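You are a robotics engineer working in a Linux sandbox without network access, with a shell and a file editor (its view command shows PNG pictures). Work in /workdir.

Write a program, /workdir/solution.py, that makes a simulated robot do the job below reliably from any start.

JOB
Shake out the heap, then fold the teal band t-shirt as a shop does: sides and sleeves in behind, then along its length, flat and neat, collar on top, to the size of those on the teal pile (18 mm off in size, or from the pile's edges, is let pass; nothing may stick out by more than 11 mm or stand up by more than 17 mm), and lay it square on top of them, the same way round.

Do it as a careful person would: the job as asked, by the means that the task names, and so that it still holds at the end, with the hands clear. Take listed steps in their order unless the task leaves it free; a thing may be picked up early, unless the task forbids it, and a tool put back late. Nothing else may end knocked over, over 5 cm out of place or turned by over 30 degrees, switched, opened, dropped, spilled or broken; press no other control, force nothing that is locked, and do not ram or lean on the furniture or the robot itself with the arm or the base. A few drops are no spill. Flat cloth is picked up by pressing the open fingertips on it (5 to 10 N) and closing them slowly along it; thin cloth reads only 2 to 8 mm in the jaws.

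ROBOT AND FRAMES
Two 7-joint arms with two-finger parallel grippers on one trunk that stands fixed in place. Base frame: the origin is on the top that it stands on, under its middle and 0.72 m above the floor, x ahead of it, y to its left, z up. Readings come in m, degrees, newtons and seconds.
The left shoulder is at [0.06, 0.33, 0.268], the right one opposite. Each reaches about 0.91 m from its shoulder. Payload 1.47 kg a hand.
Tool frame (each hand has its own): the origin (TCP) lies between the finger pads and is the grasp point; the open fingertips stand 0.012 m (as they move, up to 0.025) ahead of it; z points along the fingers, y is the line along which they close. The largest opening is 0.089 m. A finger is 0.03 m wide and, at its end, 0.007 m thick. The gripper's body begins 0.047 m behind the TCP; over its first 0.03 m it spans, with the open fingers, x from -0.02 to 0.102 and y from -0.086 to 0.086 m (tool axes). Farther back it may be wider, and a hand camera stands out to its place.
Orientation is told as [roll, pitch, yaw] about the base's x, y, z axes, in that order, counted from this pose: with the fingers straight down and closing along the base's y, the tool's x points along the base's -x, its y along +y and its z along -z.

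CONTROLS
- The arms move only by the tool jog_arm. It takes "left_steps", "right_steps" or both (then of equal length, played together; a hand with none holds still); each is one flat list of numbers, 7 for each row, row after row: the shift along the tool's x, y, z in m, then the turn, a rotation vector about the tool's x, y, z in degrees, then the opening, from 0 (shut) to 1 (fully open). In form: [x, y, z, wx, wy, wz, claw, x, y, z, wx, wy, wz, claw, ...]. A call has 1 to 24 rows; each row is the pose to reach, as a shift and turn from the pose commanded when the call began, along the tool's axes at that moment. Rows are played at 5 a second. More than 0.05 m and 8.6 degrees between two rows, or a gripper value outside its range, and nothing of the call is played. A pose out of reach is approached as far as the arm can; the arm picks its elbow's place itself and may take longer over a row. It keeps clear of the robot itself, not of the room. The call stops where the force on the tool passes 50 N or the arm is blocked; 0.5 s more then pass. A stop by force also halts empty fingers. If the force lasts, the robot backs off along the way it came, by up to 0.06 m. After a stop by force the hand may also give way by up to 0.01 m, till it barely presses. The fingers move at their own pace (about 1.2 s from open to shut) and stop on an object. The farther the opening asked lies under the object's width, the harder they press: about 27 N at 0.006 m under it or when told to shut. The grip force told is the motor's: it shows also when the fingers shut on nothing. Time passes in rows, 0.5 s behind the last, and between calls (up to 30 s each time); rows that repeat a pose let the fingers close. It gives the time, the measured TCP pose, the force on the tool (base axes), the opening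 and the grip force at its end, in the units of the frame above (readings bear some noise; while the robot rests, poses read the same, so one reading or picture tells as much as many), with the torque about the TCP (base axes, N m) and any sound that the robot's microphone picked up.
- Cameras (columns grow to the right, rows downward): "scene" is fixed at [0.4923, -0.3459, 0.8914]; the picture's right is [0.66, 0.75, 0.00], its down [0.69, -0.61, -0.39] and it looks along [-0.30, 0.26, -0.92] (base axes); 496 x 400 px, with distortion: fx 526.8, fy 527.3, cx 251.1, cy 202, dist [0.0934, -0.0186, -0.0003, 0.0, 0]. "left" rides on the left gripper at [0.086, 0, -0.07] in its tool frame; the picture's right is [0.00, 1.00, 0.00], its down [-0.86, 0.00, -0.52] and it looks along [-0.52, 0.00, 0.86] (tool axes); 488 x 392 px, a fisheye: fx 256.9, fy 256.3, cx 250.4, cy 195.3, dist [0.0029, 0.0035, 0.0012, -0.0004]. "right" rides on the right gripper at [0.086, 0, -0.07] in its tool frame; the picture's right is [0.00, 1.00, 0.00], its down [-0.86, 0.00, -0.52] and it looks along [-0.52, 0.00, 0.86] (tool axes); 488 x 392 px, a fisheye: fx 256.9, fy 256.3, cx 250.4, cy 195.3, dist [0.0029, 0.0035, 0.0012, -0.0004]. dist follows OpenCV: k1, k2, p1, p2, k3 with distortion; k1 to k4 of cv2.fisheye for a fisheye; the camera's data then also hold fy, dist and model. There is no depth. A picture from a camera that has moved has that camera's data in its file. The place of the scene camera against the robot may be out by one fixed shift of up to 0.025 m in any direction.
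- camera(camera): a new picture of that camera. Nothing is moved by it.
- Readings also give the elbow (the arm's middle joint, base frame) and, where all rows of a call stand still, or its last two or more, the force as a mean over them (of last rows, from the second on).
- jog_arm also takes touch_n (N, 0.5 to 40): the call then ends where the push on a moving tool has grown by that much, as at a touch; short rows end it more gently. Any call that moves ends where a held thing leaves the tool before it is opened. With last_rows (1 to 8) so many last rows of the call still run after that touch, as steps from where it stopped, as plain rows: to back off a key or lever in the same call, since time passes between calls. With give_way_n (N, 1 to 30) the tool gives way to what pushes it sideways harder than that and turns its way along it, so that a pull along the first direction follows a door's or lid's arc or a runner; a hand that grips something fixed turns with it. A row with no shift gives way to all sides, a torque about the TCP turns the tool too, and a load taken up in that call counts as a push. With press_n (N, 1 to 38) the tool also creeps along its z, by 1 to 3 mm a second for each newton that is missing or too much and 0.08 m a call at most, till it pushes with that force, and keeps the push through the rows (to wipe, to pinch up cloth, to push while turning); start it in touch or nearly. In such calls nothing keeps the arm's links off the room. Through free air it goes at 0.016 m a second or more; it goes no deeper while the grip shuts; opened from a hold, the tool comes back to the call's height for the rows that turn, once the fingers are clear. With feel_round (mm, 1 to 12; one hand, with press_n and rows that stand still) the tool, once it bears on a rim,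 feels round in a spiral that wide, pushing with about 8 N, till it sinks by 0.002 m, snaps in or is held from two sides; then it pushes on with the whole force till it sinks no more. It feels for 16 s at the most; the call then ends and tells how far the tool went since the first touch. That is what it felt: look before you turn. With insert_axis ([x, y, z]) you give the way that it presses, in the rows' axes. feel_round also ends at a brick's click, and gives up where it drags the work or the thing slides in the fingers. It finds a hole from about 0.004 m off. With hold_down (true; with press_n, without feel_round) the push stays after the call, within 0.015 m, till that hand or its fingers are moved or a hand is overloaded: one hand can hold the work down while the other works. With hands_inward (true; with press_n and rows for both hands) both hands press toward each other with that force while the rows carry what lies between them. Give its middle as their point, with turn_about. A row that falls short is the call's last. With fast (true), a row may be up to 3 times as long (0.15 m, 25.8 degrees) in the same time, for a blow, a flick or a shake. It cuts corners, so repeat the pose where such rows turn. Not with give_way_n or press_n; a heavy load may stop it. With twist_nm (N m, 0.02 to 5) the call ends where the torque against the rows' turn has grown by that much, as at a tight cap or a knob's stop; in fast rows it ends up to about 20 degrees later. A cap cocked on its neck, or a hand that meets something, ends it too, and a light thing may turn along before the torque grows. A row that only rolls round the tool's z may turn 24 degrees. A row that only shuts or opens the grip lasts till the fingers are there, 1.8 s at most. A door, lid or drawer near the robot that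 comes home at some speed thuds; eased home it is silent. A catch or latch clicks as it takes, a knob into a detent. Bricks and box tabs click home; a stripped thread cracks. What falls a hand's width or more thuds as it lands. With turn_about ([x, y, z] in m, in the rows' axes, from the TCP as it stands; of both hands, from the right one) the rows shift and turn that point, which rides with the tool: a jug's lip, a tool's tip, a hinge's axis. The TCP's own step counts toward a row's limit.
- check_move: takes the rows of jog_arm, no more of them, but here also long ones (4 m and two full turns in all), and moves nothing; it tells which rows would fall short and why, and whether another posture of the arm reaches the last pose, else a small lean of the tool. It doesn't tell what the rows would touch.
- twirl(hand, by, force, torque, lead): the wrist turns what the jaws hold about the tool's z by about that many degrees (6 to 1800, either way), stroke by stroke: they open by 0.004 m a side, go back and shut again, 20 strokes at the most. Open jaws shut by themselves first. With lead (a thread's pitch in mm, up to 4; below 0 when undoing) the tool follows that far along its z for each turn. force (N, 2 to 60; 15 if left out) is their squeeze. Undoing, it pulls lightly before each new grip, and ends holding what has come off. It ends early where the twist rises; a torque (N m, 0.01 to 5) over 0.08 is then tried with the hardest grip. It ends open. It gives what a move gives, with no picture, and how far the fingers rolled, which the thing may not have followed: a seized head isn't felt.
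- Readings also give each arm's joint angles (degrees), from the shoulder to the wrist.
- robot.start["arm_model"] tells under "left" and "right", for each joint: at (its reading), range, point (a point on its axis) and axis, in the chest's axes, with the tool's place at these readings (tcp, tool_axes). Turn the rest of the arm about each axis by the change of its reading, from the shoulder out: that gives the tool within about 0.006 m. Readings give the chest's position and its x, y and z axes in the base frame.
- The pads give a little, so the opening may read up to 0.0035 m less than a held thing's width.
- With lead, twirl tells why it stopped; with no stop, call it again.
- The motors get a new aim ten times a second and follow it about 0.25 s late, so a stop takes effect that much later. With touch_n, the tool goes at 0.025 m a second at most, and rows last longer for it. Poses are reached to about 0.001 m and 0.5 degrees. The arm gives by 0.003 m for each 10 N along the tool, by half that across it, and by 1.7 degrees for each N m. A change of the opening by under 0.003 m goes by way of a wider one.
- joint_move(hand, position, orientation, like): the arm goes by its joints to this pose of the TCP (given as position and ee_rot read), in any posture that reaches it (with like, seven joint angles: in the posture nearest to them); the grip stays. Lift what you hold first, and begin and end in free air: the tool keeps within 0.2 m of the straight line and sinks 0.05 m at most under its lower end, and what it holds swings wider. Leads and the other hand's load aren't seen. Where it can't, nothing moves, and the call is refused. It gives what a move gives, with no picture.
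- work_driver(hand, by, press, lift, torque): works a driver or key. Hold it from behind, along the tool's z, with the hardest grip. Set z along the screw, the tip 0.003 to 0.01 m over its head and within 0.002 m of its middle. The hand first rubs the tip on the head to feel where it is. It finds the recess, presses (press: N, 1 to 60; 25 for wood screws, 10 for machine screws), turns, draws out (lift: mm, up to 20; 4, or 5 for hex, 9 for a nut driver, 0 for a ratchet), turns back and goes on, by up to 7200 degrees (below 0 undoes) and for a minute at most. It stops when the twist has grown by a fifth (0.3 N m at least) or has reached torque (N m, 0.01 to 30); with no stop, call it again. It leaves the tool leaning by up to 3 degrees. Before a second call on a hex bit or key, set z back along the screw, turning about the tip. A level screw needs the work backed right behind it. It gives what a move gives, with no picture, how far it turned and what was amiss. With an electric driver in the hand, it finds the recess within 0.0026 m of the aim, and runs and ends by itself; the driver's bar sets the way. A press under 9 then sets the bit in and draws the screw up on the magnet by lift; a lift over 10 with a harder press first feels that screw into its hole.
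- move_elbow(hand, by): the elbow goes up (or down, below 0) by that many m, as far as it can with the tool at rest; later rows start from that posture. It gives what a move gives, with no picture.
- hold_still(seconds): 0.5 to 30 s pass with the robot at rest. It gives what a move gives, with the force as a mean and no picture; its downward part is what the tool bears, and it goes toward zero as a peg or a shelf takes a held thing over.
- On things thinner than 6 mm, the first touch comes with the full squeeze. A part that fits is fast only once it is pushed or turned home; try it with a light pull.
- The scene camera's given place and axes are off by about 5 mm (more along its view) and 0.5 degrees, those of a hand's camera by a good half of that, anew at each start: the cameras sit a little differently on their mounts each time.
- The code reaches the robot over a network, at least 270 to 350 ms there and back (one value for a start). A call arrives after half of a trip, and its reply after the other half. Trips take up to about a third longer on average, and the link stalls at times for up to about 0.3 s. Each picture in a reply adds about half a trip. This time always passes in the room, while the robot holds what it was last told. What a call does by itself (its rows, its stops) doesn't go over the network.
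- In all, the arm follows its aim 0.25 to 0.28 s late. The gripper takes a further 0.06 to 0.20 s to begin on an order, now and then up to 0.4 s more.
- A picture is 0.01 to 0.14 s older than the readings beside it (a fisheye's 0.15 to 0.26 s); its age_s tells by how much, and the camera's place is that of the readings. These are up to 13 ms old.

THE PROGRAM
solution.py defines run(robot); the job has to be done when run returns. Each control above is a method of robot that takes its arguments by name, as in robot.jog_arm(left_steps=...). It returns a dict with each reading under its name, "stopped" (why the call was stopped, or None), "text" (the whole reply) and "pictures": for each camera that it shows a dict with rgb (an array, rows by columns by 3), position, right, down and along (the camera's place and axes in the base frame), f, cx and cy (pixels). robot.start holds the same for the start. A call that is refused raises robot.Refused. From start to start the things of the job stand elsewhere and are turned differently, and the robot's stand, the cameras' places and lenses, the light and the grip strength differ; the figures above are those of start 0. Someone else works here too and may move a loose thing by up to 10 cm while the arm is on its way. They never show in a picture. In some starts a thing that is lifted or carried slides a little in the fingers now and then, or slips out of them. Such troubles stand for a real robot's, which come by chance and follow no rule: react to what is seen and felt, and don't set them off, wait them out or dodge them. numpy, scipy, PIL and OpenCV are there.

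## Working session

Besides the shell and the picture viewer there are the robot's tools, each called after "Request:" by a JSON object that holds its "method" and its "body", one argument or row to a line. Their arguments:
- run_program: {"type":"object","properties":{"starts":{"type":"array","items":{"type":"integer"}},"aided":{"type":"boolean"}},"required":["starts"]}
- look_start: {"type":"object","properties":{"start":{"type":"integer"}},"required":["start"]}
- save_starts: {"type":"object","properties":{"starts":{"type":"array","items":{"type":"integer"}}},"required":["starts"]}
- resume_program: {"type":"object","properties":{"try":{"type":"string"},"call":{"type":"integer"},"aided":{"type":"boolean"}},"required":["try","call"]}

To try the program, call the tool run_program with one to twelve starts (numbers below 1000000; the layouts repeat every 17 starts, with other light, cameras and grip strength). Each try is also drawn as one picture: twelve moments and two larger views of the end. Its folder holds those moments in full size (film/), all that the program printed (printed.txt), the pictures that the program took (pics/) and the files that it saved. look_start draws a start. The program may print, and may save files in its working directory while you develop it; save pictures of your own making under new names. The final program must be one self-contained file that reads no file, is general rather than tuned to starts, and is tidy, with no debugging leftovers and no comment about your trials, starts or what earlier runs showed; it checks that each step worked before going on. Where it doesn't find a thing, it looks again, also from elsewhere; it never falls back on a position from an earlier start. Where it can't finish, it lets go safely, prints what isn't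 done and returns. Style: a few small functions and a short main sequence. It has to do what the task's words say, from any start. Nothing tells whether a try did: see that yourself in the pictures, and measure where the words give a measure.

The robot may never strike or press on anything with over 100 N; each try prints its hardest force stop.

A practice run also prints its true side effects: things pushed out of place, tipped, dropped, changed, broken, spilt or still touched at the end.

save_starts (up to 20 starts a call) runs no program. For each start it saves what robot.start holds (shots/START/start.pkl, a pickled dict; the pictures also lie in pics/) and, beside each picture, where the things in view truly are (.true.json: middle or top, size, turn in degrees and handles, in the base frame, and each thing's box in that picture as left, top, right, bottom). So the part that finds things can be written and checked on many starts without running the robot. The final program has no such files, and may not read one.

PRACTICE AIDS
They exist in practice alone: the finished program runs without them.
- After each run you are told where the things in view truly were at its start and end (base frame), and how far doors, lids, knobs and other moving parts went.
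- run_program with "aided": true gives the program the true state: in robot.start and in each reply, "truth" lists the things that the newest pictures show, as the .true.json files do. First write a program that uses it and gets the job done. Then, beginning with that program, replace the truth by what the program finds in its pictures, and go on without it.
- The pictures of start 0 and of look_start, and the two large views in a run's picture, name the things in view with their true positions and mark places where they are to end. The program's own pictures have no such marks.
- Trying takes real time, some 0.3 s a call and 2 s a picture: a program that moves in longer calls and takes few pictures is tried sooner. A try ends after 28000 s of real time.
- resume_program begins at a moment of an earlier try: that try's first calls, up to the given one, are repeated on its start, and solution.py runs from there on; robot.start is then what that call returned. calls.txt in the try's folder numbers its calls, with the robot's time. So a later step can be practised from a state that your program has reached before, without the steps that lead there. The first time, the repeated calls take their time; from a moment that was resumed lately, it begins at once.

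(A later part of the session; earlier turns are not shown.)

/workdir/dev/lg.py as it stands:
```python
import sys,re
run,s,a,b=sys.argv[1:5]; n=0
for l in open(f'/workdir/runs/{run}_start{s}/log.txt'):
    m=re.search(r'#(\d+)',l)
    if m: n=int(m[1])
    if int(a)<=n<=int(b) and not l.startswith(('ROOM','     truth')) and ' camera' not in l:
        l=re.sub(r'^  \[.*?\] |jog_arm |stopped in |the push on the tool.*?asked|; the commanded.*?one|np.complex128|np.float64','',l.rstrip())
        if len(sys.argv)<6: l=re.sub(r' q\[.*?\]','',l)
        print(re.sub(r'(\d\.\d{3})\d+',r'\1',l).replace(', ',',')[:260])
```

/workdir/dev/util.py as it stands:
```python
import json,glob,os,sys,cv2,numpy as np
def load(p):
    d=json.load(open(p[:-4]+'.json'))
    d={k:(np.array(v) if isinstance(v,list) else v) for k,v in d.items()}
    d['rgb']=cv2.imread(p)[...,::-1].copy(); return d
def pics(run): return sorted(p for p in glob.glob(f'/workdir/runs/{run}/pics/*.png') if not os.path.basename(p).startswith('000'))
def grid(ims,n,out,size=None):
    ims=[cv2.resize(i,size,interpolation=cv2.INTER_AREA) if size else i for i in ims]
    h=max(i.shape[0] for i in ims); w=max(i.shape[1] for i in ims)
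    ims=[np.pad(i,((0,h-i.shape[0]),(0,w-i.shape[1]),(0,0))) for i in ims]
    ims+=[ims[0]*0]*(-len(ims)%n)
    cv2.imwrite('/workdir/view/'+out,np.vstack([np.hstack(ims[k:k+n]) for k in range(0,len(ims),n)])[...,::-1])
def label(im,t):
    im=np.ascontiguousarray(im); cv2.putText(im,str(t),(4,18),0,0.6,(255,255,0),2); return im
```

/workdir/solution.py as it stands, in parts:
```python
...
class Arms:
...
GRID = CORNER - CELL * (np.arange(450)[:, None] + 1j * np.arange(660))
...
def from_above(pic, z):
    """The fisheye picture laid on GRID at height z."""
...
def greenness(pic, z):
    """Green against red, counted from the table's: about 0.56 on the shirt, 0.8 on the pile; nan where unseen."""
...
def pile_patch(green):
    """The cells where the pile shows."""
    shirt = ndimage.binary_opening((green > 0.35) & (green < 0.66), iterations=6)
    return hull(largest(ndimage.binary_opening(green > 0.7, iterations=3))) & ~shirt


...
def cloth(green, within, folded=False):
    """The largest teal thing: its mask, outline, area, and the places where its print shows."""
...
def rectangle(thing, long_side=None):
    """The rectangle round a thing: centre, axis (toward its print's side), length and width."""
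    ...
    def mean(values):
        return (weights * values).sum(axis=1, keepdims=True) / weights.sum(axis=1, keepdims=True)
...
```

View /workdir/view/a.png

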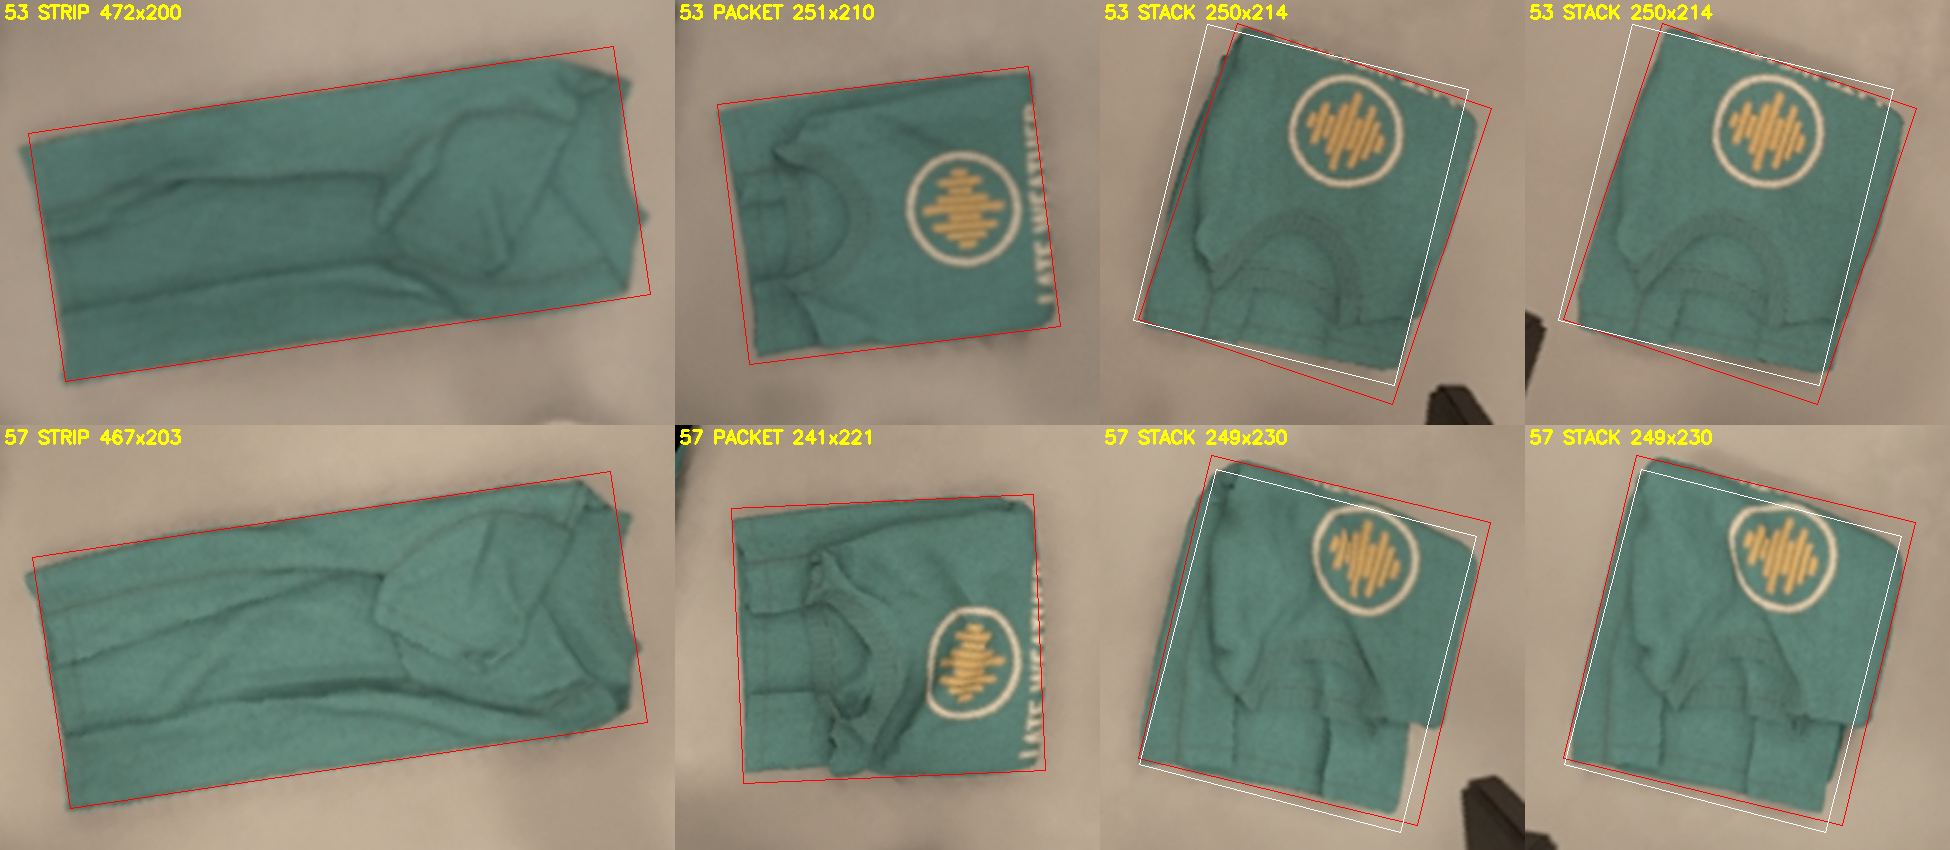

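View /workdir/start0/pics/000_scene.png

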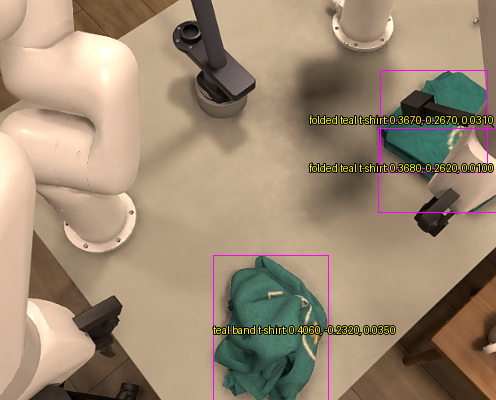

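```bash
cd /workdir; ls runs/022_start34 runs/022_start34/pics | head -50; grep -n "truth" runs/022_start34/log.txt | tail -2; grep -n "truth" runs/022_start43/log.txt | tail -1; grep -n "truth" runs/022_start47/log.txt | tail -1; grep -n "truth" runs/023_start57/log.txt | tail -1; ls dev/src_v022; sed -n '/def fold_length/,/def pat_flat/p' dev/src_v022/*.py; cat dev/stk.py
```

```text
runs/022_start34:
calls.txt
film
film.png
log.txt
pics
printed.txt
solution.py

runs/022_start34/pics:
000_left.json
000_left.png
000_right.json
000_right.png
000_scene.json
000_scene.png
004_right.json
004_right.png
006_left.json
006_left.png
008_left.json
008_left.png
011_right.json
011_right.png
013_right.json
013_right.png
025_right.json
025_right.png
035_left.json
035_left.png
047_scene.json
047_scene.png
052_right.json
052_right.png
063_scene.json
063_scene.png
068_right.json
068_right.png
078_scene.json
078_scene.png
083_right.json
083_right.png
091_right.json
091_right.png
098_right.json
098_right.png
100_left.json
100_left.png
105_right.json
105_right.png
131:     truth {'centre': [0.389, 0.269, 0.052], 'corners': [[0.479, 0.158, 0.048], [0.498, 0.367, 0.046], [0.266, 0.38, 0.047], [0.256, 0.164, 0.038]], 'top_z': 0.073, 'own_corners': [[0.257, 0.211, 0.055], [0.269, 0.329, 0.055], [0.415, 0.261, 0.047], [0.385, 0.312, 0.054]], 'lies_open': 0.29, 'neck': [0.284, 0.28, 0.047]}
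134:     truth {'centre': [0.389, 0.269, 0.052], 'corners': [[0.479, 0.158, 0.048], [0.498, 0.367, 0.046], [0.266, 0.38, 0.047], [0.256, 0.164, 0.038]], 'top_z': 0.073, 'own_corners': [[0.257, 0.211, 0.055], [0.269, 0.329, 0.055], [0.415, 0.261, 0.047], [0.385, 0.312, 0.054]], 'lies_open': 0.29, 'neck': [0.284, 0.28, 0.047]}
151:     truth {'centre': [0.548, 0.342, 0.053], 'corners': [[0.461, 0.215, 0.043], [0.673, 0.258, 0.055], [0.623, 0.463, 0.057], [0.403, 0.424, 0.043]], 'top_z': 0.076, 'own_corners': [[0.446, 0.268, 0.048], [0.414, 0.401, 0.057], [0.541, 0.33, 0.055], [0.531, 0.38, 0.056]], 'lies_open': 0.29, 'neck': [0.447, 0.304, 0.048]}
167:     truth {'centre': [0.542, 0.356, 0.052], 'corners': [[0.474, 0.217, 0.052], [0.664, 0.272, 0.045], [0.611, 0.489, 0.042], [0.403, 0.429, 0.041]], 'top_z': 0.077, 'own_corners': [[0.452, 0.269, 0.051], [0.414, 0.384, 0.05], [0.539, 0.336, 0.046], [0.514, 0.383, 0.052]], 'lies_open': 0.28, 'neck': [0.437, 0.331, 0.049]}
141:     truth {'centre': [0.462, 0.333, 0.053], 'corners': [[0.508, 0.208, 0.055], [0.572, 0.411, 0.049], [0.335, 0.475, 0.046], [0.295, 0.269, 0.052]], 'top_z': 0.085, 'own_corners': [[0.309, 0.317, 0.049], [0.337, 0.443, 0.052], [0.491, 0.316, 0.046], [0.486, 0.318, 0.059]], 'lies_open': 0.32, 'neck': [0.381, 0.333, 0.047]}
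a_arms.py
b_see.py
c_act.py
d_main.py
y_var.py
z_debug.py
zz_exp.py
def fold_length(arms, room, axis):
    """Rolls the collar's half over the hem's, low enough to keep the sleeves in; returns where the packet lies."""
    strip = look(arms, room, 0.007)
    box = neat_box(strip, axis, HEM.real, "strip")
    starts = end_spots(strip, box, -1, L_INSET, L_DEPTH)
    back = ((np.mean(starts) - box.centre) / box.axis).real + box.length / 2
    shift = np.mean(end_spots(strip, box, 1, L_INSET, back + L_SHORT)) - np.mean(starts)
    moves = {hand: (p, p + shift, -1j * box.axis, L_LEAN[hand]) for hand, p in zip(HANDS, starts)}
    fold_over(arms, moves, L_RISE, 0.016, thick=0.012, force=8)
    return box.centre + box.axis * box.length / 4


def clamp(arms, spots):
    """Takes the edge of a stack: the outer finger stays on the table while the inner one draws all layers against it."""
    def stage(hand, gap):
        edge, inward, heading = spots[hand]
        lean = np.arcsin(C_STACK / (gap + 0.007))
        middle = edge + inward * (C_BITE - (C_GAP - gap) * C_SHARE - gap / 2)
        return pose(hand, middle, C_Z + (gap / 2 + 0.007) * np.sin(lean), heading, np.degrees(lean) * inward)[:2]
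    ways = {}
    for hand, (edge, inward, heading) in spots.items():
        at, rot = stage(hand, C_GAP)
        ways[hand] = [pose(hand, edge - 0.03 * inward, 0.25, heading, 8 * inward, C_GAP / 0.089), (at + 0.03 * UP, rot), (at + 0.008 * UP,), (at,)]
    arms.go(ways)
    arms.play({hand: [(*stage(hand, gap), gap / 0.089) for gap in np.linspace(C_GAP, 0.014, 8)] + [(*stage(hand, 0.014), 0.0)] * 2 for hand in spots})
    check(arms, spots)


def lay_on_pile(arms, room, near, axis):
    """Takes the folded shirt by its sides, near the collar, and draws it on to the pile."""
    shirt = look(arms, room, 0.016, near)
    packet = neat_box(shirt, -axis, LENGTH, "packet")
    pile = room.pile = find_pile(arms, room.pile.centre, ndimage.binary_dilation(shirt.mask, iterations=5))
    say("PILE", pile)
    across, line = packet.axis * 1j, pile.axis * 1j
    hold = packet.axis * (PACKET_IN - packet.length / 2)
    clamp(arms, {hand: (packet.centre + hold + SIDE[hand] * across * packet.width / 2, -SIDE[hand] * across, SIDE[hand] * packet.axis)
                 for hand in HANDS})
    pair = Pair(arms, (-1j, 1j))
    pair.carry((pair.centre + 0.04 * packet.axis, 0.1, pair.line), step=0.035)
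    note(arms, "right")
    start, end = pile.centre + pile.axis * (LENGTH / 2 - 0.02), pile.centre + hold * pile.axis / packet.axis
    pair.carry((pair.centre + 0.09 * packet.axis, 0.26, pair.line), (start, 0.26, line), step=0.035)
    pair.carry((start, PILE_TOP + 0.17, line), (end, PILE_TOP + 0.014, line), step=0.025)
    brush_off(arms, {hand: 0.012 * SIDE[hand] * line for hand in HANDS})


def check_stack(arms, room):
    arms.go({"left": [arms.raised("left")], "right": [pose("right", complex(0.36, room.middle), 0.2)]})
    green, top = see_pile(arms, room.pile.centre, PILE_TOP + 0.014)
    local = (top.edge - room.pile.centre) / room.pile.axis
    say("STACK", rectangle(top), "green %.2f" % np.nanmedian(green[top.mask]), np.round([local.real.min(), local.real.max(), local.imag.min(), local.imag.max()], 4))
    inspect(arms, room.pile.centre)
    pat(arms, room.pile)
    inspect(arms, room.pile.centre)


def put_down(arms, room):
    """Lays down whatever is still held, over the free part of the table."""
    held = [hand for hand in HANDS if arms.holds(hand)]
    if held and arms.pos[held[0]][2] > 0.08:
        hand = held[0]
        other = HANDS[hand == "left"]
        let_go(arms, [other])
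        end = complex(0.36, room.middle + 0.15 * SIDE[hand])
        arms.go({other: [arms.raised(other), park(other)]})
        arms.go({hand: [(arms.pos[hand] + 0.1 * UP,), pose(hand, end - 0.3j * SIDE[hand], 0.43), pose(hand, end, 0.04)]})
    let_go(arms, HANDS)


# ---------------------------------------------------------------- the job

def fold_sides(arms, room, rng, limit, behind=False):
    """Works on the shirt till it lies front down with both sides on its back; returns the way from collar to hem."""
    held, last, misses = -1, [], 0
    while arms.now["time"] < limit:
        try:
            shirt = look(arms, room)
            side = find_side(shirt, held) if shirt.area > 0.06 and misses < 2 else None
            flat = side and not shirt.face_up and side.top < 0.004 and side.low < 0.005 and side.gap < 0.02
            crease = flat and behind and first_crease(shirt, side)
            corners = shirt.area > 0.058 and misses < 2 and corner_pair(shirt, last, rng)
            show(shirt, side, corners)
            behind = False
            if crease:
                say("FOLD")
                fold_second_side(arms, room, shirt, side, crease)
                return crease[1]
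            if side and side.cost < 0.0175 and left_and_right(side.hem, side.neck + FOLD * side.out)[0] == side.hem:
                say("SIDE")
                lay_by_side(arms, room, shirt, side)
                behind = shirt.face_up
            elif side and side.cost < 0.0175:
                say("TURN")
                draw_out(arms, room, shirt, side.neck + 0.045 * side.top_axis + 0.165j * side.sign * side.top_axis)
            elif corners:
                say("CORNERS")
                lay_by_corners(arms, room, shirt, corners)
            else:
                say("SHAKE")
                shake_out(arms, room)
            last, misses = [arms.at(hand) for hand in HANDS], 0
        except Setback as why:
            say("SETBACK", why)
            misses += 1
            put_down(arms, room)


def run(robot):
    arms = Arms(robot)
    room = survey(arms) if not STAGE else dev_room()
    say("ROOM", room)
    axis, near = 1j, complex(0.32, room.middle + 0.13)
    try:
        if STAGE <= 1:
            axis = fold_sides(arms, room, np.random.default_rng(0), LIMIT, BEHIND)
        if axis is None:
            return
        if STOP == 2:
            neat_box(look(arms, room, 0.007), axis, 0.48, "strip")
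            return inspect(arms, complex(0.34, room.middle - 0.1), "right")
        if STAGE <= 2:
            near = fold_length(arms, room, axis)
        if STOP == 3:
            neat_box(look(arms, room, 0.016, near), axis, LENGTH, "packet")
            return inspect(arms, near, "right")
        lay_on_pile(arms, room, near, axis)
        check_stack(arms, room)
    except Setback as why:
        say("SETBACK", why)
        let_go(arms, HANDS)


import os, re
_S = int(re.findall(r"start(\d+)", os.getcwd())[-1]) if "start" in os.getcwd() else int(os.environ.get("START", 0))
STAGE, BEHIND, STOP, LIMIT, CHECKS = int(os.environ.get("STAGE", 0)), False, 0, 250, False
NOTE2 = ()
IRON = {"left": 0.012, "right": 0.012}
STRIP_WIDTH, SIDE_ROLL = 0.21, {"left": 0.024, "right": 0.029}
S_SLEEVE, S_DEPTH, S_LEAN = 0.127 + 0.262j, {"left": 0.008, "right": 0.005}, 25
L_INSET, L_DEPTH, L_SHORT, L_LEAN, L_RISE = 0.02, 0.006, 0.028, {"left": 25, "right": 5}, 0.28
PACKET_IN = 0.06
C_STACK, C_BITE, C_GAP, C_SHARE, C_Z = 0.006, 0.036, 0.054, 0.4, -0.0015
_LAY = {0:(.54,-.43,.367+.267j,93),1:(.645,-.37,.412+.301j,95),2:(.595,-.43,.372+.262j,76),4:(.6,-.53,.358+.209j,105),5:(.64,-.38,.417+.356j,111),7:(.69,-.43,.455+.29j,80),8:(.64,-.37,.441+.349j,82),9:(.74,-.37,.54+.341j,106),10:(.74,-.42,.544+.263j,107),12:(.605,-.43,.345+.251j,99),13:(.74,-.37,.541+.345j,107),14:(.74,-.37,.557+.3j,97),15:(.74,-.38,.536+.32j,111),16:(.545,-.48,.319+.206j,75)}


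def dev_room():
    far, right, c, yaw = _LAY[_S % 17]
    pile = SimpleNamespace(centre=c, axis=np.exp(1j * np.radians(yaw - 90)))
    left = (pile.centre + pile.axis * (np.array([-1, 1]) * LENGTH - 1j * WIDTH) / 2).imag.min()
    return SimpleNamespace(far=far, right=right, pile=pile, middle=max(left - 0.275, right + 0.27))

# ---- development only
import os, re, time as _time
LOG = open("log.txt", "a") if "runs" in os.getcwd() else None
START = int(re.findall(r"start(\d+)", os.getcwd())[-1]) if "start" in os.getcwd() else int(os.environ.get("START", 0))
T0, LASTPIC, NSHOW = _time.time(), [None], [0]
np.set_printoptions(precision=4, suppress=True)


def say(*a):
    print(*[{k: np.round(v, 4).tolist() if not isinstance(v, tuple) else v for k, v in vars(x).items()} if isinstance(x, SimpleNamespace) and not hasattr(x, "pile") else x for x in a], file=LOG, flush=True)


def note(arms, *cams):
    for c in cams:
        arms.robot.camera(camera=c)


def show(shirt, side, corners):
    say("SEEN area %.3f up %s" % (shirt.area, shirt.face_up), side, corners)


def widths(strip):
    box = rectangle(strip, 1j)
    local = (strip.edge - box.centre) / box.axis
    say("  widths", [round(1000 * np.ptp(local.imag[abs(local.real - u * box.length) < 0.01])) for u in np.linspace(-0.42, 0.45, 7)])


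def inspect(arms, centre, hand="left"):
    out = unit(centre - SHOULDER[hand])
    for d in (-0.07j, 0.07j):
        arms.go({hand: [view(hand, centre + out * (d - 0.05), 0.2)]})
        note(arms, hand)


def pat(arms, pile):
    at = lambda p, z, claw: pose("left", pile.centre + pile.axis * p, PILE_TOP + z, pile.axis, claw=claw)
    say("PAT", START % 2)
    if START % 2:
        for p in (0.088 + 0.07j, 0.088 - 0.07j):
            arms.go({"left": [at(p, 0.06, 0.45), at(p, 0.011, 0.45), at(p, 0.011, 0.45), at(p, 0.06, 0.45)]}, step=0.025)
    else:
        for p in (0.09 + 0.07j, 0.09 - 0.07j):
            arms.go({"left": [at(p, 0.06, 0.2), at(p, 0.013, 0.2), at(p, 0.013, 0.5), at(p, 0.013, 0.5), at(p, 0.06, 0.5)]}, step=0.025)


class Logged:
    def __init__(self, robot):
        self.r, self.start, self.Refused, self.n = robot, robot.start, robot.Refused, 0

    def __getattr__(self, name):
        def call(**k):
            r = getattr(self.r, name)(**k)
            self.n += 1
            hands = [h for h in HANDS if h + "_steps" in k or k.get("hand") == h]
            opts = {a: b for a, b in k.items() if "steps" not in a and name != "joint_move"}
            notes = [l for l in r.get("text", "").split("\n") if re.search("reach|thud|short", l)]
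            say("  [%4.0f] t=%.1f #%d %s %s" % (_time.time() - T0, r.get("time", -1), self.n, name, len(k[hands[0] + "_steps"]) // 7 if name == "jog_arm" else ""), opts or "",
                r.get("stopped") or "",
                *["%s %s F%s w%.1f q%s" % (h[0].upper(), r[h + "_position"], r[h + "_wrist_force"], 1000 * r[h + "_grip_width"], np.round(r[h + "_joint angles"]).astype(int).tolist()) for h in hands], *notes)
            if name == "camera":
                for o in r.get("truth") or []:
                    if "band" in o["name"]:
                        say("     truth", {a: b for a, b in o.items() if a not in ("name", "box")})
            return r
        return call


_run = run


def run(robot):
    _run(Logged(robot))



def run(robot):
    robot = Logged(robot); arms = Arms(robot)
    a = 0.0958 - 0.9954j
    for y, claw, force, inset in EXP:
        say("VARIANT", y, claw, force, inset)
        try:
            pair = Pair.take(arms, 0.412 - inset + 1j * (y + 0.005), 0.197 + inset + 1j * (y - 0.005), (1, 1), thick=0.02, claw=claw, force=force)
            c = pair.centre
            pair.carry((c + 0.04 * a, 0.12, pair.line), step=0.035)
            note(arms, "right")
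            pair.carry((c + 0.02 * a, 0.06, pair.line), (c - 0.015 * a, 0.012, pair.line), step=0.035)
        except Setback as why:
            say("SETBACK", why)
        let_go(arms, HANDS, claw)
        arms.go({h: [(arms.pos[h] + 0.05 * UP,)] for h in HANDS})
        note(arms, "right")


EXP = [(0.10, 0.6, 9, 0.018), (0.10, 0.6, 16, 0.018), (0.11, 0.45, 16, 0.018), (0.11, 0.45, 9, 0.018)]
import sys; sys.path[:0]=['/workdir/dev','/workdir']
from util import *
import solution as S
from types import SimpleNamespace as NS
def px(z): c=(S.CORNER-z)/S.CELL; return np.array([c.imag,c.real]).T
ims=[]
for run,c,yaw in (('022_start34',.367+.267j,93),('022_start43',.54+.341j,106),('022_start47',.541+.345j,107)):
    ps=[load(p) for p in pics(run)[-2:]]; it=iter(ps)
    pile=NS(centre=c,axis=np.exp(1j*np.radians(yaw-90)),length=S.LENGTH,width=S.WIDTH)
    arms=NS(go=lambda *a:None,raised=lambda h:(),picture=lambda h:next(it))
    print([p['position'] for p in ps])
    try: S.check_stack(arms,pile)
    except S.Setback as e: pass
    gs=[S.greenness(p,S.PILE_TOP+0.014) for p in ps]; g=np.fmin(*gs); near=S.beyond(pile,S.GRID)<0.1
    sh=S.cloth(g,near&~S.ndimage.binary_opening(g>0.68),True); st=S.cloth(g,near,True)
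    x,y=px(c).astype(int)
    for im in [S.from_above(p,S.PILE_TOP+0.014) for p in ps]+[cv2.applyColorMap((np.nan_to_num(g).clip(0,1)*255).astype('u1'),cv2.COLORMAP_JET)[...,::-1]]:
        im=cv2.resize(im[y-90:y+90,x-90:x+90],None,fx=3,fy=3,interpolation=cv2.INTER_CUBIC)
        for t,col in ((sh,(255,0,0)),(st,(255,255,255))): cv2.polylines(im,[((px(t.edge)-[x-90,y-90]+.33)*3).astype('i4')],1,col,1)
        ims.append(im)
grid(ims,3,'a.png')
```

```bash
cd /workdir; python3 - <<'E'
import pickle
M=pickle.load(open('shots/0/start.pkl','rb'))['arm_model']
print(M['left']['range'])
E
cat dev/util.py; cat > dev/ink.py <<'E'
import sys,re,glob; sys.path[:0]=['/workdir/dev','/workdir']
from util import *
import solution as S
def px(z): c=(S.CORNER-z)/S.CELL; return np.array([c.imag,c.real]).T
ims=[]
def rep(tag,p,z,within=None):
    pic=load(p); g=S.greenness(pic,z)
    if within is None:
        patch=S.pile_patch(g); within=patch|S.ndimage.binary_dilation(patch,iterations=20)
    elif within=='table': within=~S.ndimage.binary_dilation(S.pile_patch(g),iterations=6)&(S.GRID.real<.55)
    else: within=abs(S.GRID-within)<0.22
    t=S.cloth(g,within,True); b=S.rectangle(t); l=(t.ink-b.centre)/b.axis
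    print(tag,'%.3f %.3f'%(b.length,b.width),'ink mean',np.round(l.mean(),3),'med %.3f %.3f'%(np.median(l.real),np.median(l.imag)),'p5 %.3f'%np.percentile(l.real,3),len(l))
    x,y=px(b.centre).astype(int); im=S.from_above(pic,z); im[tuple(px(t.ink).round().astype(int).T[::-1])]//=2
    ims.append(label(cv2.resize(im[y-85:y+85,x-85:x+85],None,fx=2,fy=2),tag))
for r in ('023_start51','023_start53','023_start57','023_start58'):
    rep(r+' pile',pics(r)[[i for i,p in enumerate(pics(r)) if 'left' in p and '000' not in p][1]],0.031)
for r,c in (('022_start34',.367+.267j),('022_start43',.54+.341j),('022_start47',.541+.345j),('023_start53',.371+.262j),('023_start57',.423+.336j)):
    rep(r,pics(r)[-1],0.055,c)
grid(ims,5,'a.png')
E
python3 dev/ink.py
```

```text
[[-175.0, 175.0], [-116.0, 118.0], [-175.0, 175.0], [-3.0, 181.0], [-175.0, 175.0], [-95.0, 178.0], [-175.0, 175.0]]
import json,glob,os,sys,cv2,numpy as np
def load(p):
    d=json.load(open(p[:-4]+'.json'))
    d={k:(np.array(v) if isinstance(v,list) else v) for k,v in d.items()}
    d['rgb']=cv2.imread(p)[...,::-1].copy(); return d
def pics(run): return sorted(p for p in glob.glob(f'/workdir/runs/{run}/pics/*.png') if not os.path.basename(p).startswith('000'))
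def grid(ims,n,out,size=None):
    ims=[cv2.resize(i,size,interpolation=cv2.INTER_AREA) if size else i for i in ims]
    h=max(i.shape[0] for i in ims); w=max(i.shape[1] for i in ims)
    ims=[np.pad(i,((0,h-i.shape[0]),(0,w-i.shape[1]),(0,0))) for i in ims]
    ims+=[ims[0]*0]*(-len(ims)%n)
    cv2.imwrite('/workdir/view/'+out,np.vstack([np.hstack(ims[k:k+n]) for k in range(0,len(ims),n)])[...,::-1])
def label(im,t):
    im=np.ascontiguousarray(im); cv2.putText(im,str(t),(4,18),0,0.6,(255,255,0),2); return im
023_start51 pile 0.235 0.206 ink mean (0.057-0.004j) med 0.055 -0.004 p5 -0.003 1655
023_start53 pile 0.234 0.205 ink mean (0.057-0.004j) med 0.054 -0.004 p5 -0.003 1675
023_start57 pile 0.235 0.207 ink mean (0.057-0.004j) med 0.055 -0.004 p5 -0.004 1739
023_start58 pile 0.236 0.208 ink mean (0.057-0.004j) med 0.055 -0.004 p5 -0.004 1743
022_start34 0.233 0.225 ink mean (0.056-0.007j) med 0.053 -0.008 p5 -0.004 1724
022_start43 0.229 0.242 ink mean (0.054-0.021j) med 0.052 -0.022 p5 -0.010 1953
022_start47 0.224 0.226 ink mean (0.045+0.002j) med 0.048 0.001 p5 -0.097 1819
023_start53 0.250 0.216 ink mean (0.07+0.001j) med 0.070 0.000 p5 0.030 1088
023_start57 0.251 0.231 ink mean (0.07-0.019j) med 0.074 -0.018 p5 0.030 1047
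```

View /workdir/view/a.png

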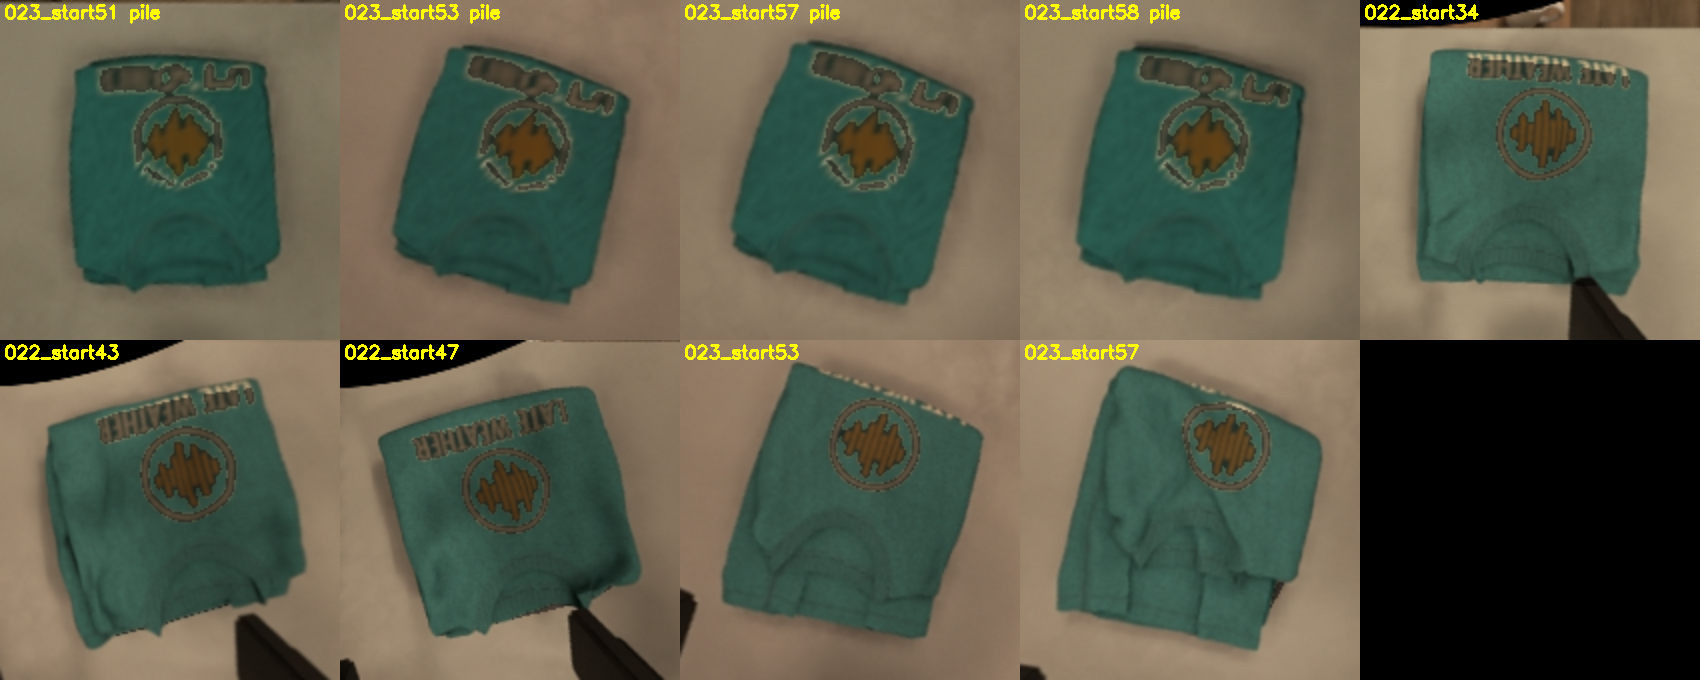

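```bash
cd /workdir; python3 - <<'E'
import json
d=json.load(open('shots/0/pics/000_scene.true.json'))
print(json.dumps(d)[:1500])
E
cat > dev/pbox.py <<'E'
import sys,re,glob,json; sys.path[:0]=['/workdir/dev','/workdir']
from util import *
import solution as S
def px(z): c=(S.CORNER-z)/S.CELL; return np.array([c.imag,c.real]).T
ims=[]
for r in ('023_start51','023_start53','023_start57','023_start58'):
    s=r.split('start')[1]; T=[]
    for f in glob.glob(f'/workdir/shots/{int(s)%17}/pics/*.true.json'):
        d=json.load(open(f)); d=d if isinstance(d,list) else d.get('things',d)
        T+=[o for o in d if 'folded teal' in o['name']]
    p=pics(r)[[i for i,p in enumerate(pics(r)) if 'left' in p and '000' not in p][1]]
    pic=load(p); g=S.greenness(pic,0.031); patch=S.pile_patch(g); t=S.cloth(g,patch|S.ndimage.binary_dilation(patch,iterations=20),True); b=S.rectangle(t)
    l=(t.edge-b.centre)/b.axis; print(r,b,l.real.min(),l.real.max(),l.imag.min(),l.imag.max(),pic['position']); print(T[:2])
E
python3 dev/pbox.py
```

```text
{"time_s": 0.0, "things": [{"name": "teal band t-shirt", "centre": [0.406, -0.232, 0.035], "corners": [[0.379, -0.332, 0.006], [0.509, -0.294, 0.007], [0.443, -0.146, 0.01], [0.297, -0.165, 0.004]], "top_z": 0.128, "own_corners": [[0.325, -0.228, 0.002], [0.401, -0.209, 0.001], [0.423, -0.33, 0.001], [0.344, -0.16, 0.003]], "lies_open": 0.17, "neck": [0.498, -0.283, 0.002], "box": [213, 255, 328, 404]}, {"name": "folded teal t-shirt", "centre": [0.367, 0.267, 0.031], "size": [0.215, 0.244, 0.021], "yaw": 93.0, "tilt": 0, "foot_top_z": [0.021, 0.041], "box": [380, 70, 487, 172]}, {"name": "folded teal t-shirt", "centre": [0.368, 0.262, 0.01], "size": [0.215, 0.244, 0.021], "yaw": 91.0, "tilt": 0, "foot_top_z": [-0.002, 0.022], "box": [378, 128,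 506, 212]}]}
023_start51 namespace(centre=np.complex128(0.36909309378232563+0.26866557310368455j), axis=np.complex128(0.9981347984218669+0.06104853953485687j), length=np.float64(0.2347355884026215), width=np.float64(0.2062832899687412)) -0.11775486607064664 0.11846260982906155 -0.10450469607165463 0.10407110585226512 [0.4026 0.2653 0.5098]
[{'name': 'folded teal t-shirt', 'centre': [0.367, 0.267, 0.031], 'size': [0.215, 0.244, 0.021], 'yaw': 93.0, 'tilt': 0, 'foot_top_z': [0.021, 0.041], 'box': [380, 70, 487, 172]}, {'name': 'folded teal t-shirt', 'centre': [0.368, 0.262, 0.01], 'size': [0.215, 0.244, 0.021], 'yaw': 91.0, 'tilt': 0, 'foot_top_z': [-0.002, 0.022], 'box': [378, 128, 506, 212]}]
023_start53 namespace(centre=np.complex128(0.3740789572072135+0.25999001934128974j), axis=np.complex128(0.9702957262759965-0.24192189559966767j), length=np.float64(0.2335273525158038), width=np.float64(0.2051770364979138)) -0.11678966168105819 0.1175752346119407 -0.10354645290530183 0.10357654742920136 [0.4068 0.2536 0.5128]
[{'name': 'folded teal t-shirt', 'centre': [0.372, 0.262, 0.031], 'size': [0.215, 0.244, 0.021], 'yaw': 76.0, 'tilt': 0, 'foot_top_z': [0.021, 0.041], 'box': [442, 263, 509, 365]}, {'name': 'folded teal t-shirt', 'centre': [0.372, 0.262, 0.031], 'size': [0.215, 0.244, 0.021], 'yaw': 76.0, 'tilt': 0, 'foot_top_z': [0.021, 0.041], 'box': [501, 78, 544, 171]}]
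023_start57 namespace(centre=np.complex128(0.4296174466511903+0.34083220661888003j), axis=np.complex128(0.963630453208623-0.26723837607825696j), length=np.float64(0.23533700640517016), width=np.float64(0.20663990693353318)) -0.11806452714656344 0.11900376307561747 -0.10408313682598712 0.10430657177058524 [0.4641 0.3392 0.5122]
[]
023_start58 namespace(centre=np.complex128(0.46070692271098634+0.2916389199421156j), axis=np.complex128(0.9862856015372314-0.1650476058606776j), length=np.float64(0.23551329835777168), width=np.float64(0.20807841945960937)) -0.11777317458718126 0.11886552028630704 -0.10502539191743838 0.10474832795356502 [0.4937 0.2866 0.5128]
[{'name': 'folded teal t-shirt', 'centre': [0.455, 0.29, 0.031], 'size': [0.215, 0.244, 0.021], 'yaw': 80.0, 'tilt': 0, 'foot_top_z': [0.021, 0.041], 'box': [-5, 121, 94, 282]}, {'name': 'folded teal t-shirt', 'centre': [0.455, 0.29, 0.031], 'size': [0.215, 0.244, 0.021], 'yaw': 80.0, 'tilt': 0, 'foot_top_z': [0.021, 0.041], 'box': [451, 116, 529, 228]}]
```

```bash
cd /workdir; grep -h "  crease\|^STRIP" runs/023_start*/log.txt | cut -c1-250; python3 dev/lg.py 023 57 79 106 q
```

```text
  crease [-0.008, -0.0062] 0.0048 -0.0017
STRIP {'centre': (0.2946-0.1483j), 'axis': (-0.1219+0.9925j), 'length': 0.4742, 'width': 0.2073} beyond 0.0085 fill 0.978 [199, 208, 207, 209, 202, 199, 199]
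  crease [-0.009, -0.0064] 0.0036 -0.0026
STRIP {'centre': (0.2914-0.147j), 'axis': (-0.1478+0.989j), 'length': 0.4725, 'width': 0.2001} beyond 0.0082 fill 0.979 [195, 203, 197, 195, 197, 196, 195]
  crease [0.0014, -0.0093] 0.003 -0.0014
STRIP {'centre': (0.3307-0.0735j), 'axis': (-0.1478+0.989j), 'length': 0.4671, 'width': 0.2028} beyond 0.0081 fill 0.985 [197, 201, 201, 202, 201, 202, 198]
  crease [0.0045, 0.0001] 0.0033 -0.0018
STRIP {'centre': (0.327-0.1113j), 'axis': (-0.1305+0.9914j), 'length': 0.48, 'width': 0.1983} beyond 0.0058 fill 0.984 [199, 199, 198, 197, 196, 194, 191]
  crease [0.0036, -0.0047] 0.0026 -0.0014
STRIP {'centre': (0.3312-0.1447j), 'axis': (-0.1219+0.9925j), 'length': 0.4776, 'width': 0.2035} beyond 0.0069 fill 0.975 [201, 204, 204, 203, 201, 198, 192]
  crease [-0.0124, -0.0083] 0.0027 -0.0014
STRIP {'centre': (0.2978-0.1979j), 'axis': (-0.1392+0.9903j), 'length': 0.4783, 'width': 0.201} beyond 0.0055 fill 0.982 [200, 199, 197, 201, 199, 198, 197]
t=246.8 #79 15   L [0.295,0.325,0.419] F[-0.8,-0.4,0.6] w88.7 q[-7,-52,4,128,4,93,-4] R [0.364,-0.134,0.505] F[-0.4,0.6,-0.2] w89.0 q[-50,-45,38,96,39,108,-36]
SEEN area 0.136 up False {'cost': 0.011,'sign': -1,'axis': (-0.122+0.992j),'out': (0.992+0.122j),'neck': (0.352-0.313j),'top_axis': (-0.098+0.995j),'hem': (0.464+0.173j),'low_axis': (-0.094+0.995j),'square': np.True_,'flat': np.True_,'hem_left': np.True_}
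  crease [0.001,-0.009] 0.003 -0.001
FOLD
t=251.8 #81 17   L [0.458,0.147,0.026] F[-0.3,0.0,4.3] w40.8 q[17,16,8,136,-4,29,-54] R [0.582,-0.162,0.029] F[0.2,0.4,0.2] w40.3 q[-118,-45,130,107,45,51,-110]
t=254.1 #82 3 {'press_n': 7}  L [0.458,0.146,0.026] F[-0.5,0.1,6.1] w2.9 q[17,16,8,136,-4,29,-54] R [0.583,-0.162,0.027] F[-1.5,-0.1,6.3] w2.8 q[-118,-45,130,107,46,50,-110]
t=257.5 #83 11   L [0.334,0.135,0.032] F[0.0,0.5,-0.1] w2.9 q[14,-2,22,160,-78,17,30] R [0.317,-0.200,0.034] F[0.0,-0.4,1.2] w2.8 q[-119,14,138,169,-60,18,-22]
t=260.0 #84 5   L [0.323,0.151,0.094] F[0.0,-0.2,0.4] w35.6 q[27,-24,13,170,-40,22,-6] R [0.302,-0.224,0.095] F[0.8,0.2,-0.4] w35.6 q[-123,44,142,174,-52,43,-35]
t=263.9 #85 15   L [0.292,0.328,0.423] F[0.5,0.4,0.8] w88.8 q[14,-53,-6,127,-7,95,10] R [0.364,-0.132,0.5] F[0.2,0.2,0.8] w88.9 q[-115,28,160,100,-12,93,11]
STRIP {'centre': (0.330-0.073j),'axis': (-0.147+0.989j),'length': 0.467,'width': 0.202} beyond 0.008 fill 0.985 [197,201,201,202,201,202,198]
t=270.6 #87 22   L [0.449,-0.272,0.033] F[9.7,4.5,1.0] w39.6 q[45,63,22,56,-22,59,75] R [0.282,-0.298,0.035] F[-10.5,-4.5,-1.6] w39.8 q[-107,86,95,168,-82,89,52]
t=273.1 #88 3 {'press_n': 8}  L [0.45,-0.274,0.030] F[7.0,5.7,8.1] w2.6 q[46,64,22,56,-22,59,75] R [0.282,-0.298,0.030] F[-7.3,-3.8,8.3] w4.0 q[-108,86,93,168,-84,88,52]
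t=277.1 #89 16   L [0.371,0.122,0.041] F[0.1,-0.3,0.5] w1.9 q[-13,2,45,154,67,18,-23] R [0.219,0.094,0.041] F[0.6,-0.7,1.9] w3.9 q[0,66,82,121,-70,77,106]
t=280.1 #90 5   L [0.388,0.136,0.102] F[-0.1,1.0,-0.1] w36.0 q[-16,-13,41,153,56,34,-13] R [0.199,0.104,0.098] F[-0.1,0.9,-0.3] w35.5 q[1,63,89,118,-63,82,106]
t=283.7 #91 11   L [0.293,0.329,0.421] F[-0.7,0.1,0.2] w88.2 q[-11,-53,5,128,6,94,-7] R [0.299,0.016,0.347] F[-0.4,-0.6,-0.9] w88.9 q[-24,71,130,116,-62,105,48]
PACKET {'centre': (0.309+0.055j),'axis': (0.043-0.999j),'length': 0.241,'width': 0.220} beyond 0.001 fill 0.984 [207,214,218,221,223,221,215]
t=285.8 #93 3   L [0.393,0.339,0.424] F[-0.4,0.1,-0.1] w88.2 q[-12,-37,6,121,6,82,-5]
  pile {'centre': (0.429+0.342j),'axis': (0.968-0.250j),'length': 0.244,'width': 0.215}
t=290.9 #95 18   L [0.411,0.118,0.028] F[-0.2,0.3,1.5] w53.5 q[14,14,15,137,0,34,-58] R [0.201,0.111,0.026] F[0.1,0.3,4.4] w54.3 q[1,79,87,125,-88,84,32]
t=298.9 #96 10   L [0.410,0.118,0.027] F[-2.0,0.1,3.9] w4.2 q[11,20,16,128,4,48,-64] R [0.201,0.112,0.029] F[2.0,0.0,7.6] w4.1 q[5,74,86,127,-93,88,39]
t=301.0 #97 5   L [0.407,0.079,0.124] F[-0.9,0.9,-0.3] w4.2 q[18,1,18,135,0,44,-52] R [0.209,0.071,0.125] F[-0.4,0.9,0.0] w3.4 q[-10,77,102,128,-73,91,26]
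t=306.4 #98 22   L [0.548,0.416,0.284] F[-0.8,0.1,-1.0] w4.2 q[-5,4,-5,103,1,73,-22] R [0.505,0.223,0.285] F[0.2,0.5,-0.2] w3.4 q[21,71,102,52,-88,98,-94]
t=309.9 #99 12   L [0.390,0.448,0.079] F[0.3,-0.1,0.7] w4.2 q[-10,-7,-10,152,-2,34,-30] R [0.348,0.260,0.077] F[0.5,-0.2,0.0] w3.4 q[25,87,95,69,-89,96,-74]
t=312.4 #100 5   L [0.396,0.480,0.138] F[-0.4,0.8,0.1] w35.9 q[-12,-12,-12,145,-3,47,-33] R [0.342,0.228,0.140] F[-0.3,0.1,-0.4] w35.4 q[19,83,100,77,-85,101,-71]
t=316.5 #101 16   L [0.396,0.479,0.293] F[0.0,-0.9,-0.4] w35.9 q[-12,-22,-10,127,-4,74,-32] R [0.359,-0.069,0.296] F[-0.2,0.1,0.6] w35.4 q[-36,73,124,116,-58,111,51]
PAT
t=322.2 #102 24   L [0.468,0.332,0.087] F[-0.6,0.0,0.2] w40.2 q[0,2,0,141,0,37,-15]
t=327.4 #103 21   L [0.385,0.281,0.119] F[-0.2,-0.3,-0.5] w40.2 q[5,-18,4,154,2,43,-8]
t=329.9 #104 8   L [0.413,0.404,0.344] F[0.4,-0.3,-1.0] w88.7 q[-9,-34,-3,133,-1,68,1]
t=333.0 #106 4   L [0.376,0.281,0.344] F[-0.3,-0.8,-0.6] w88.7 q[2,-43,4,138,4,71,-4]
```

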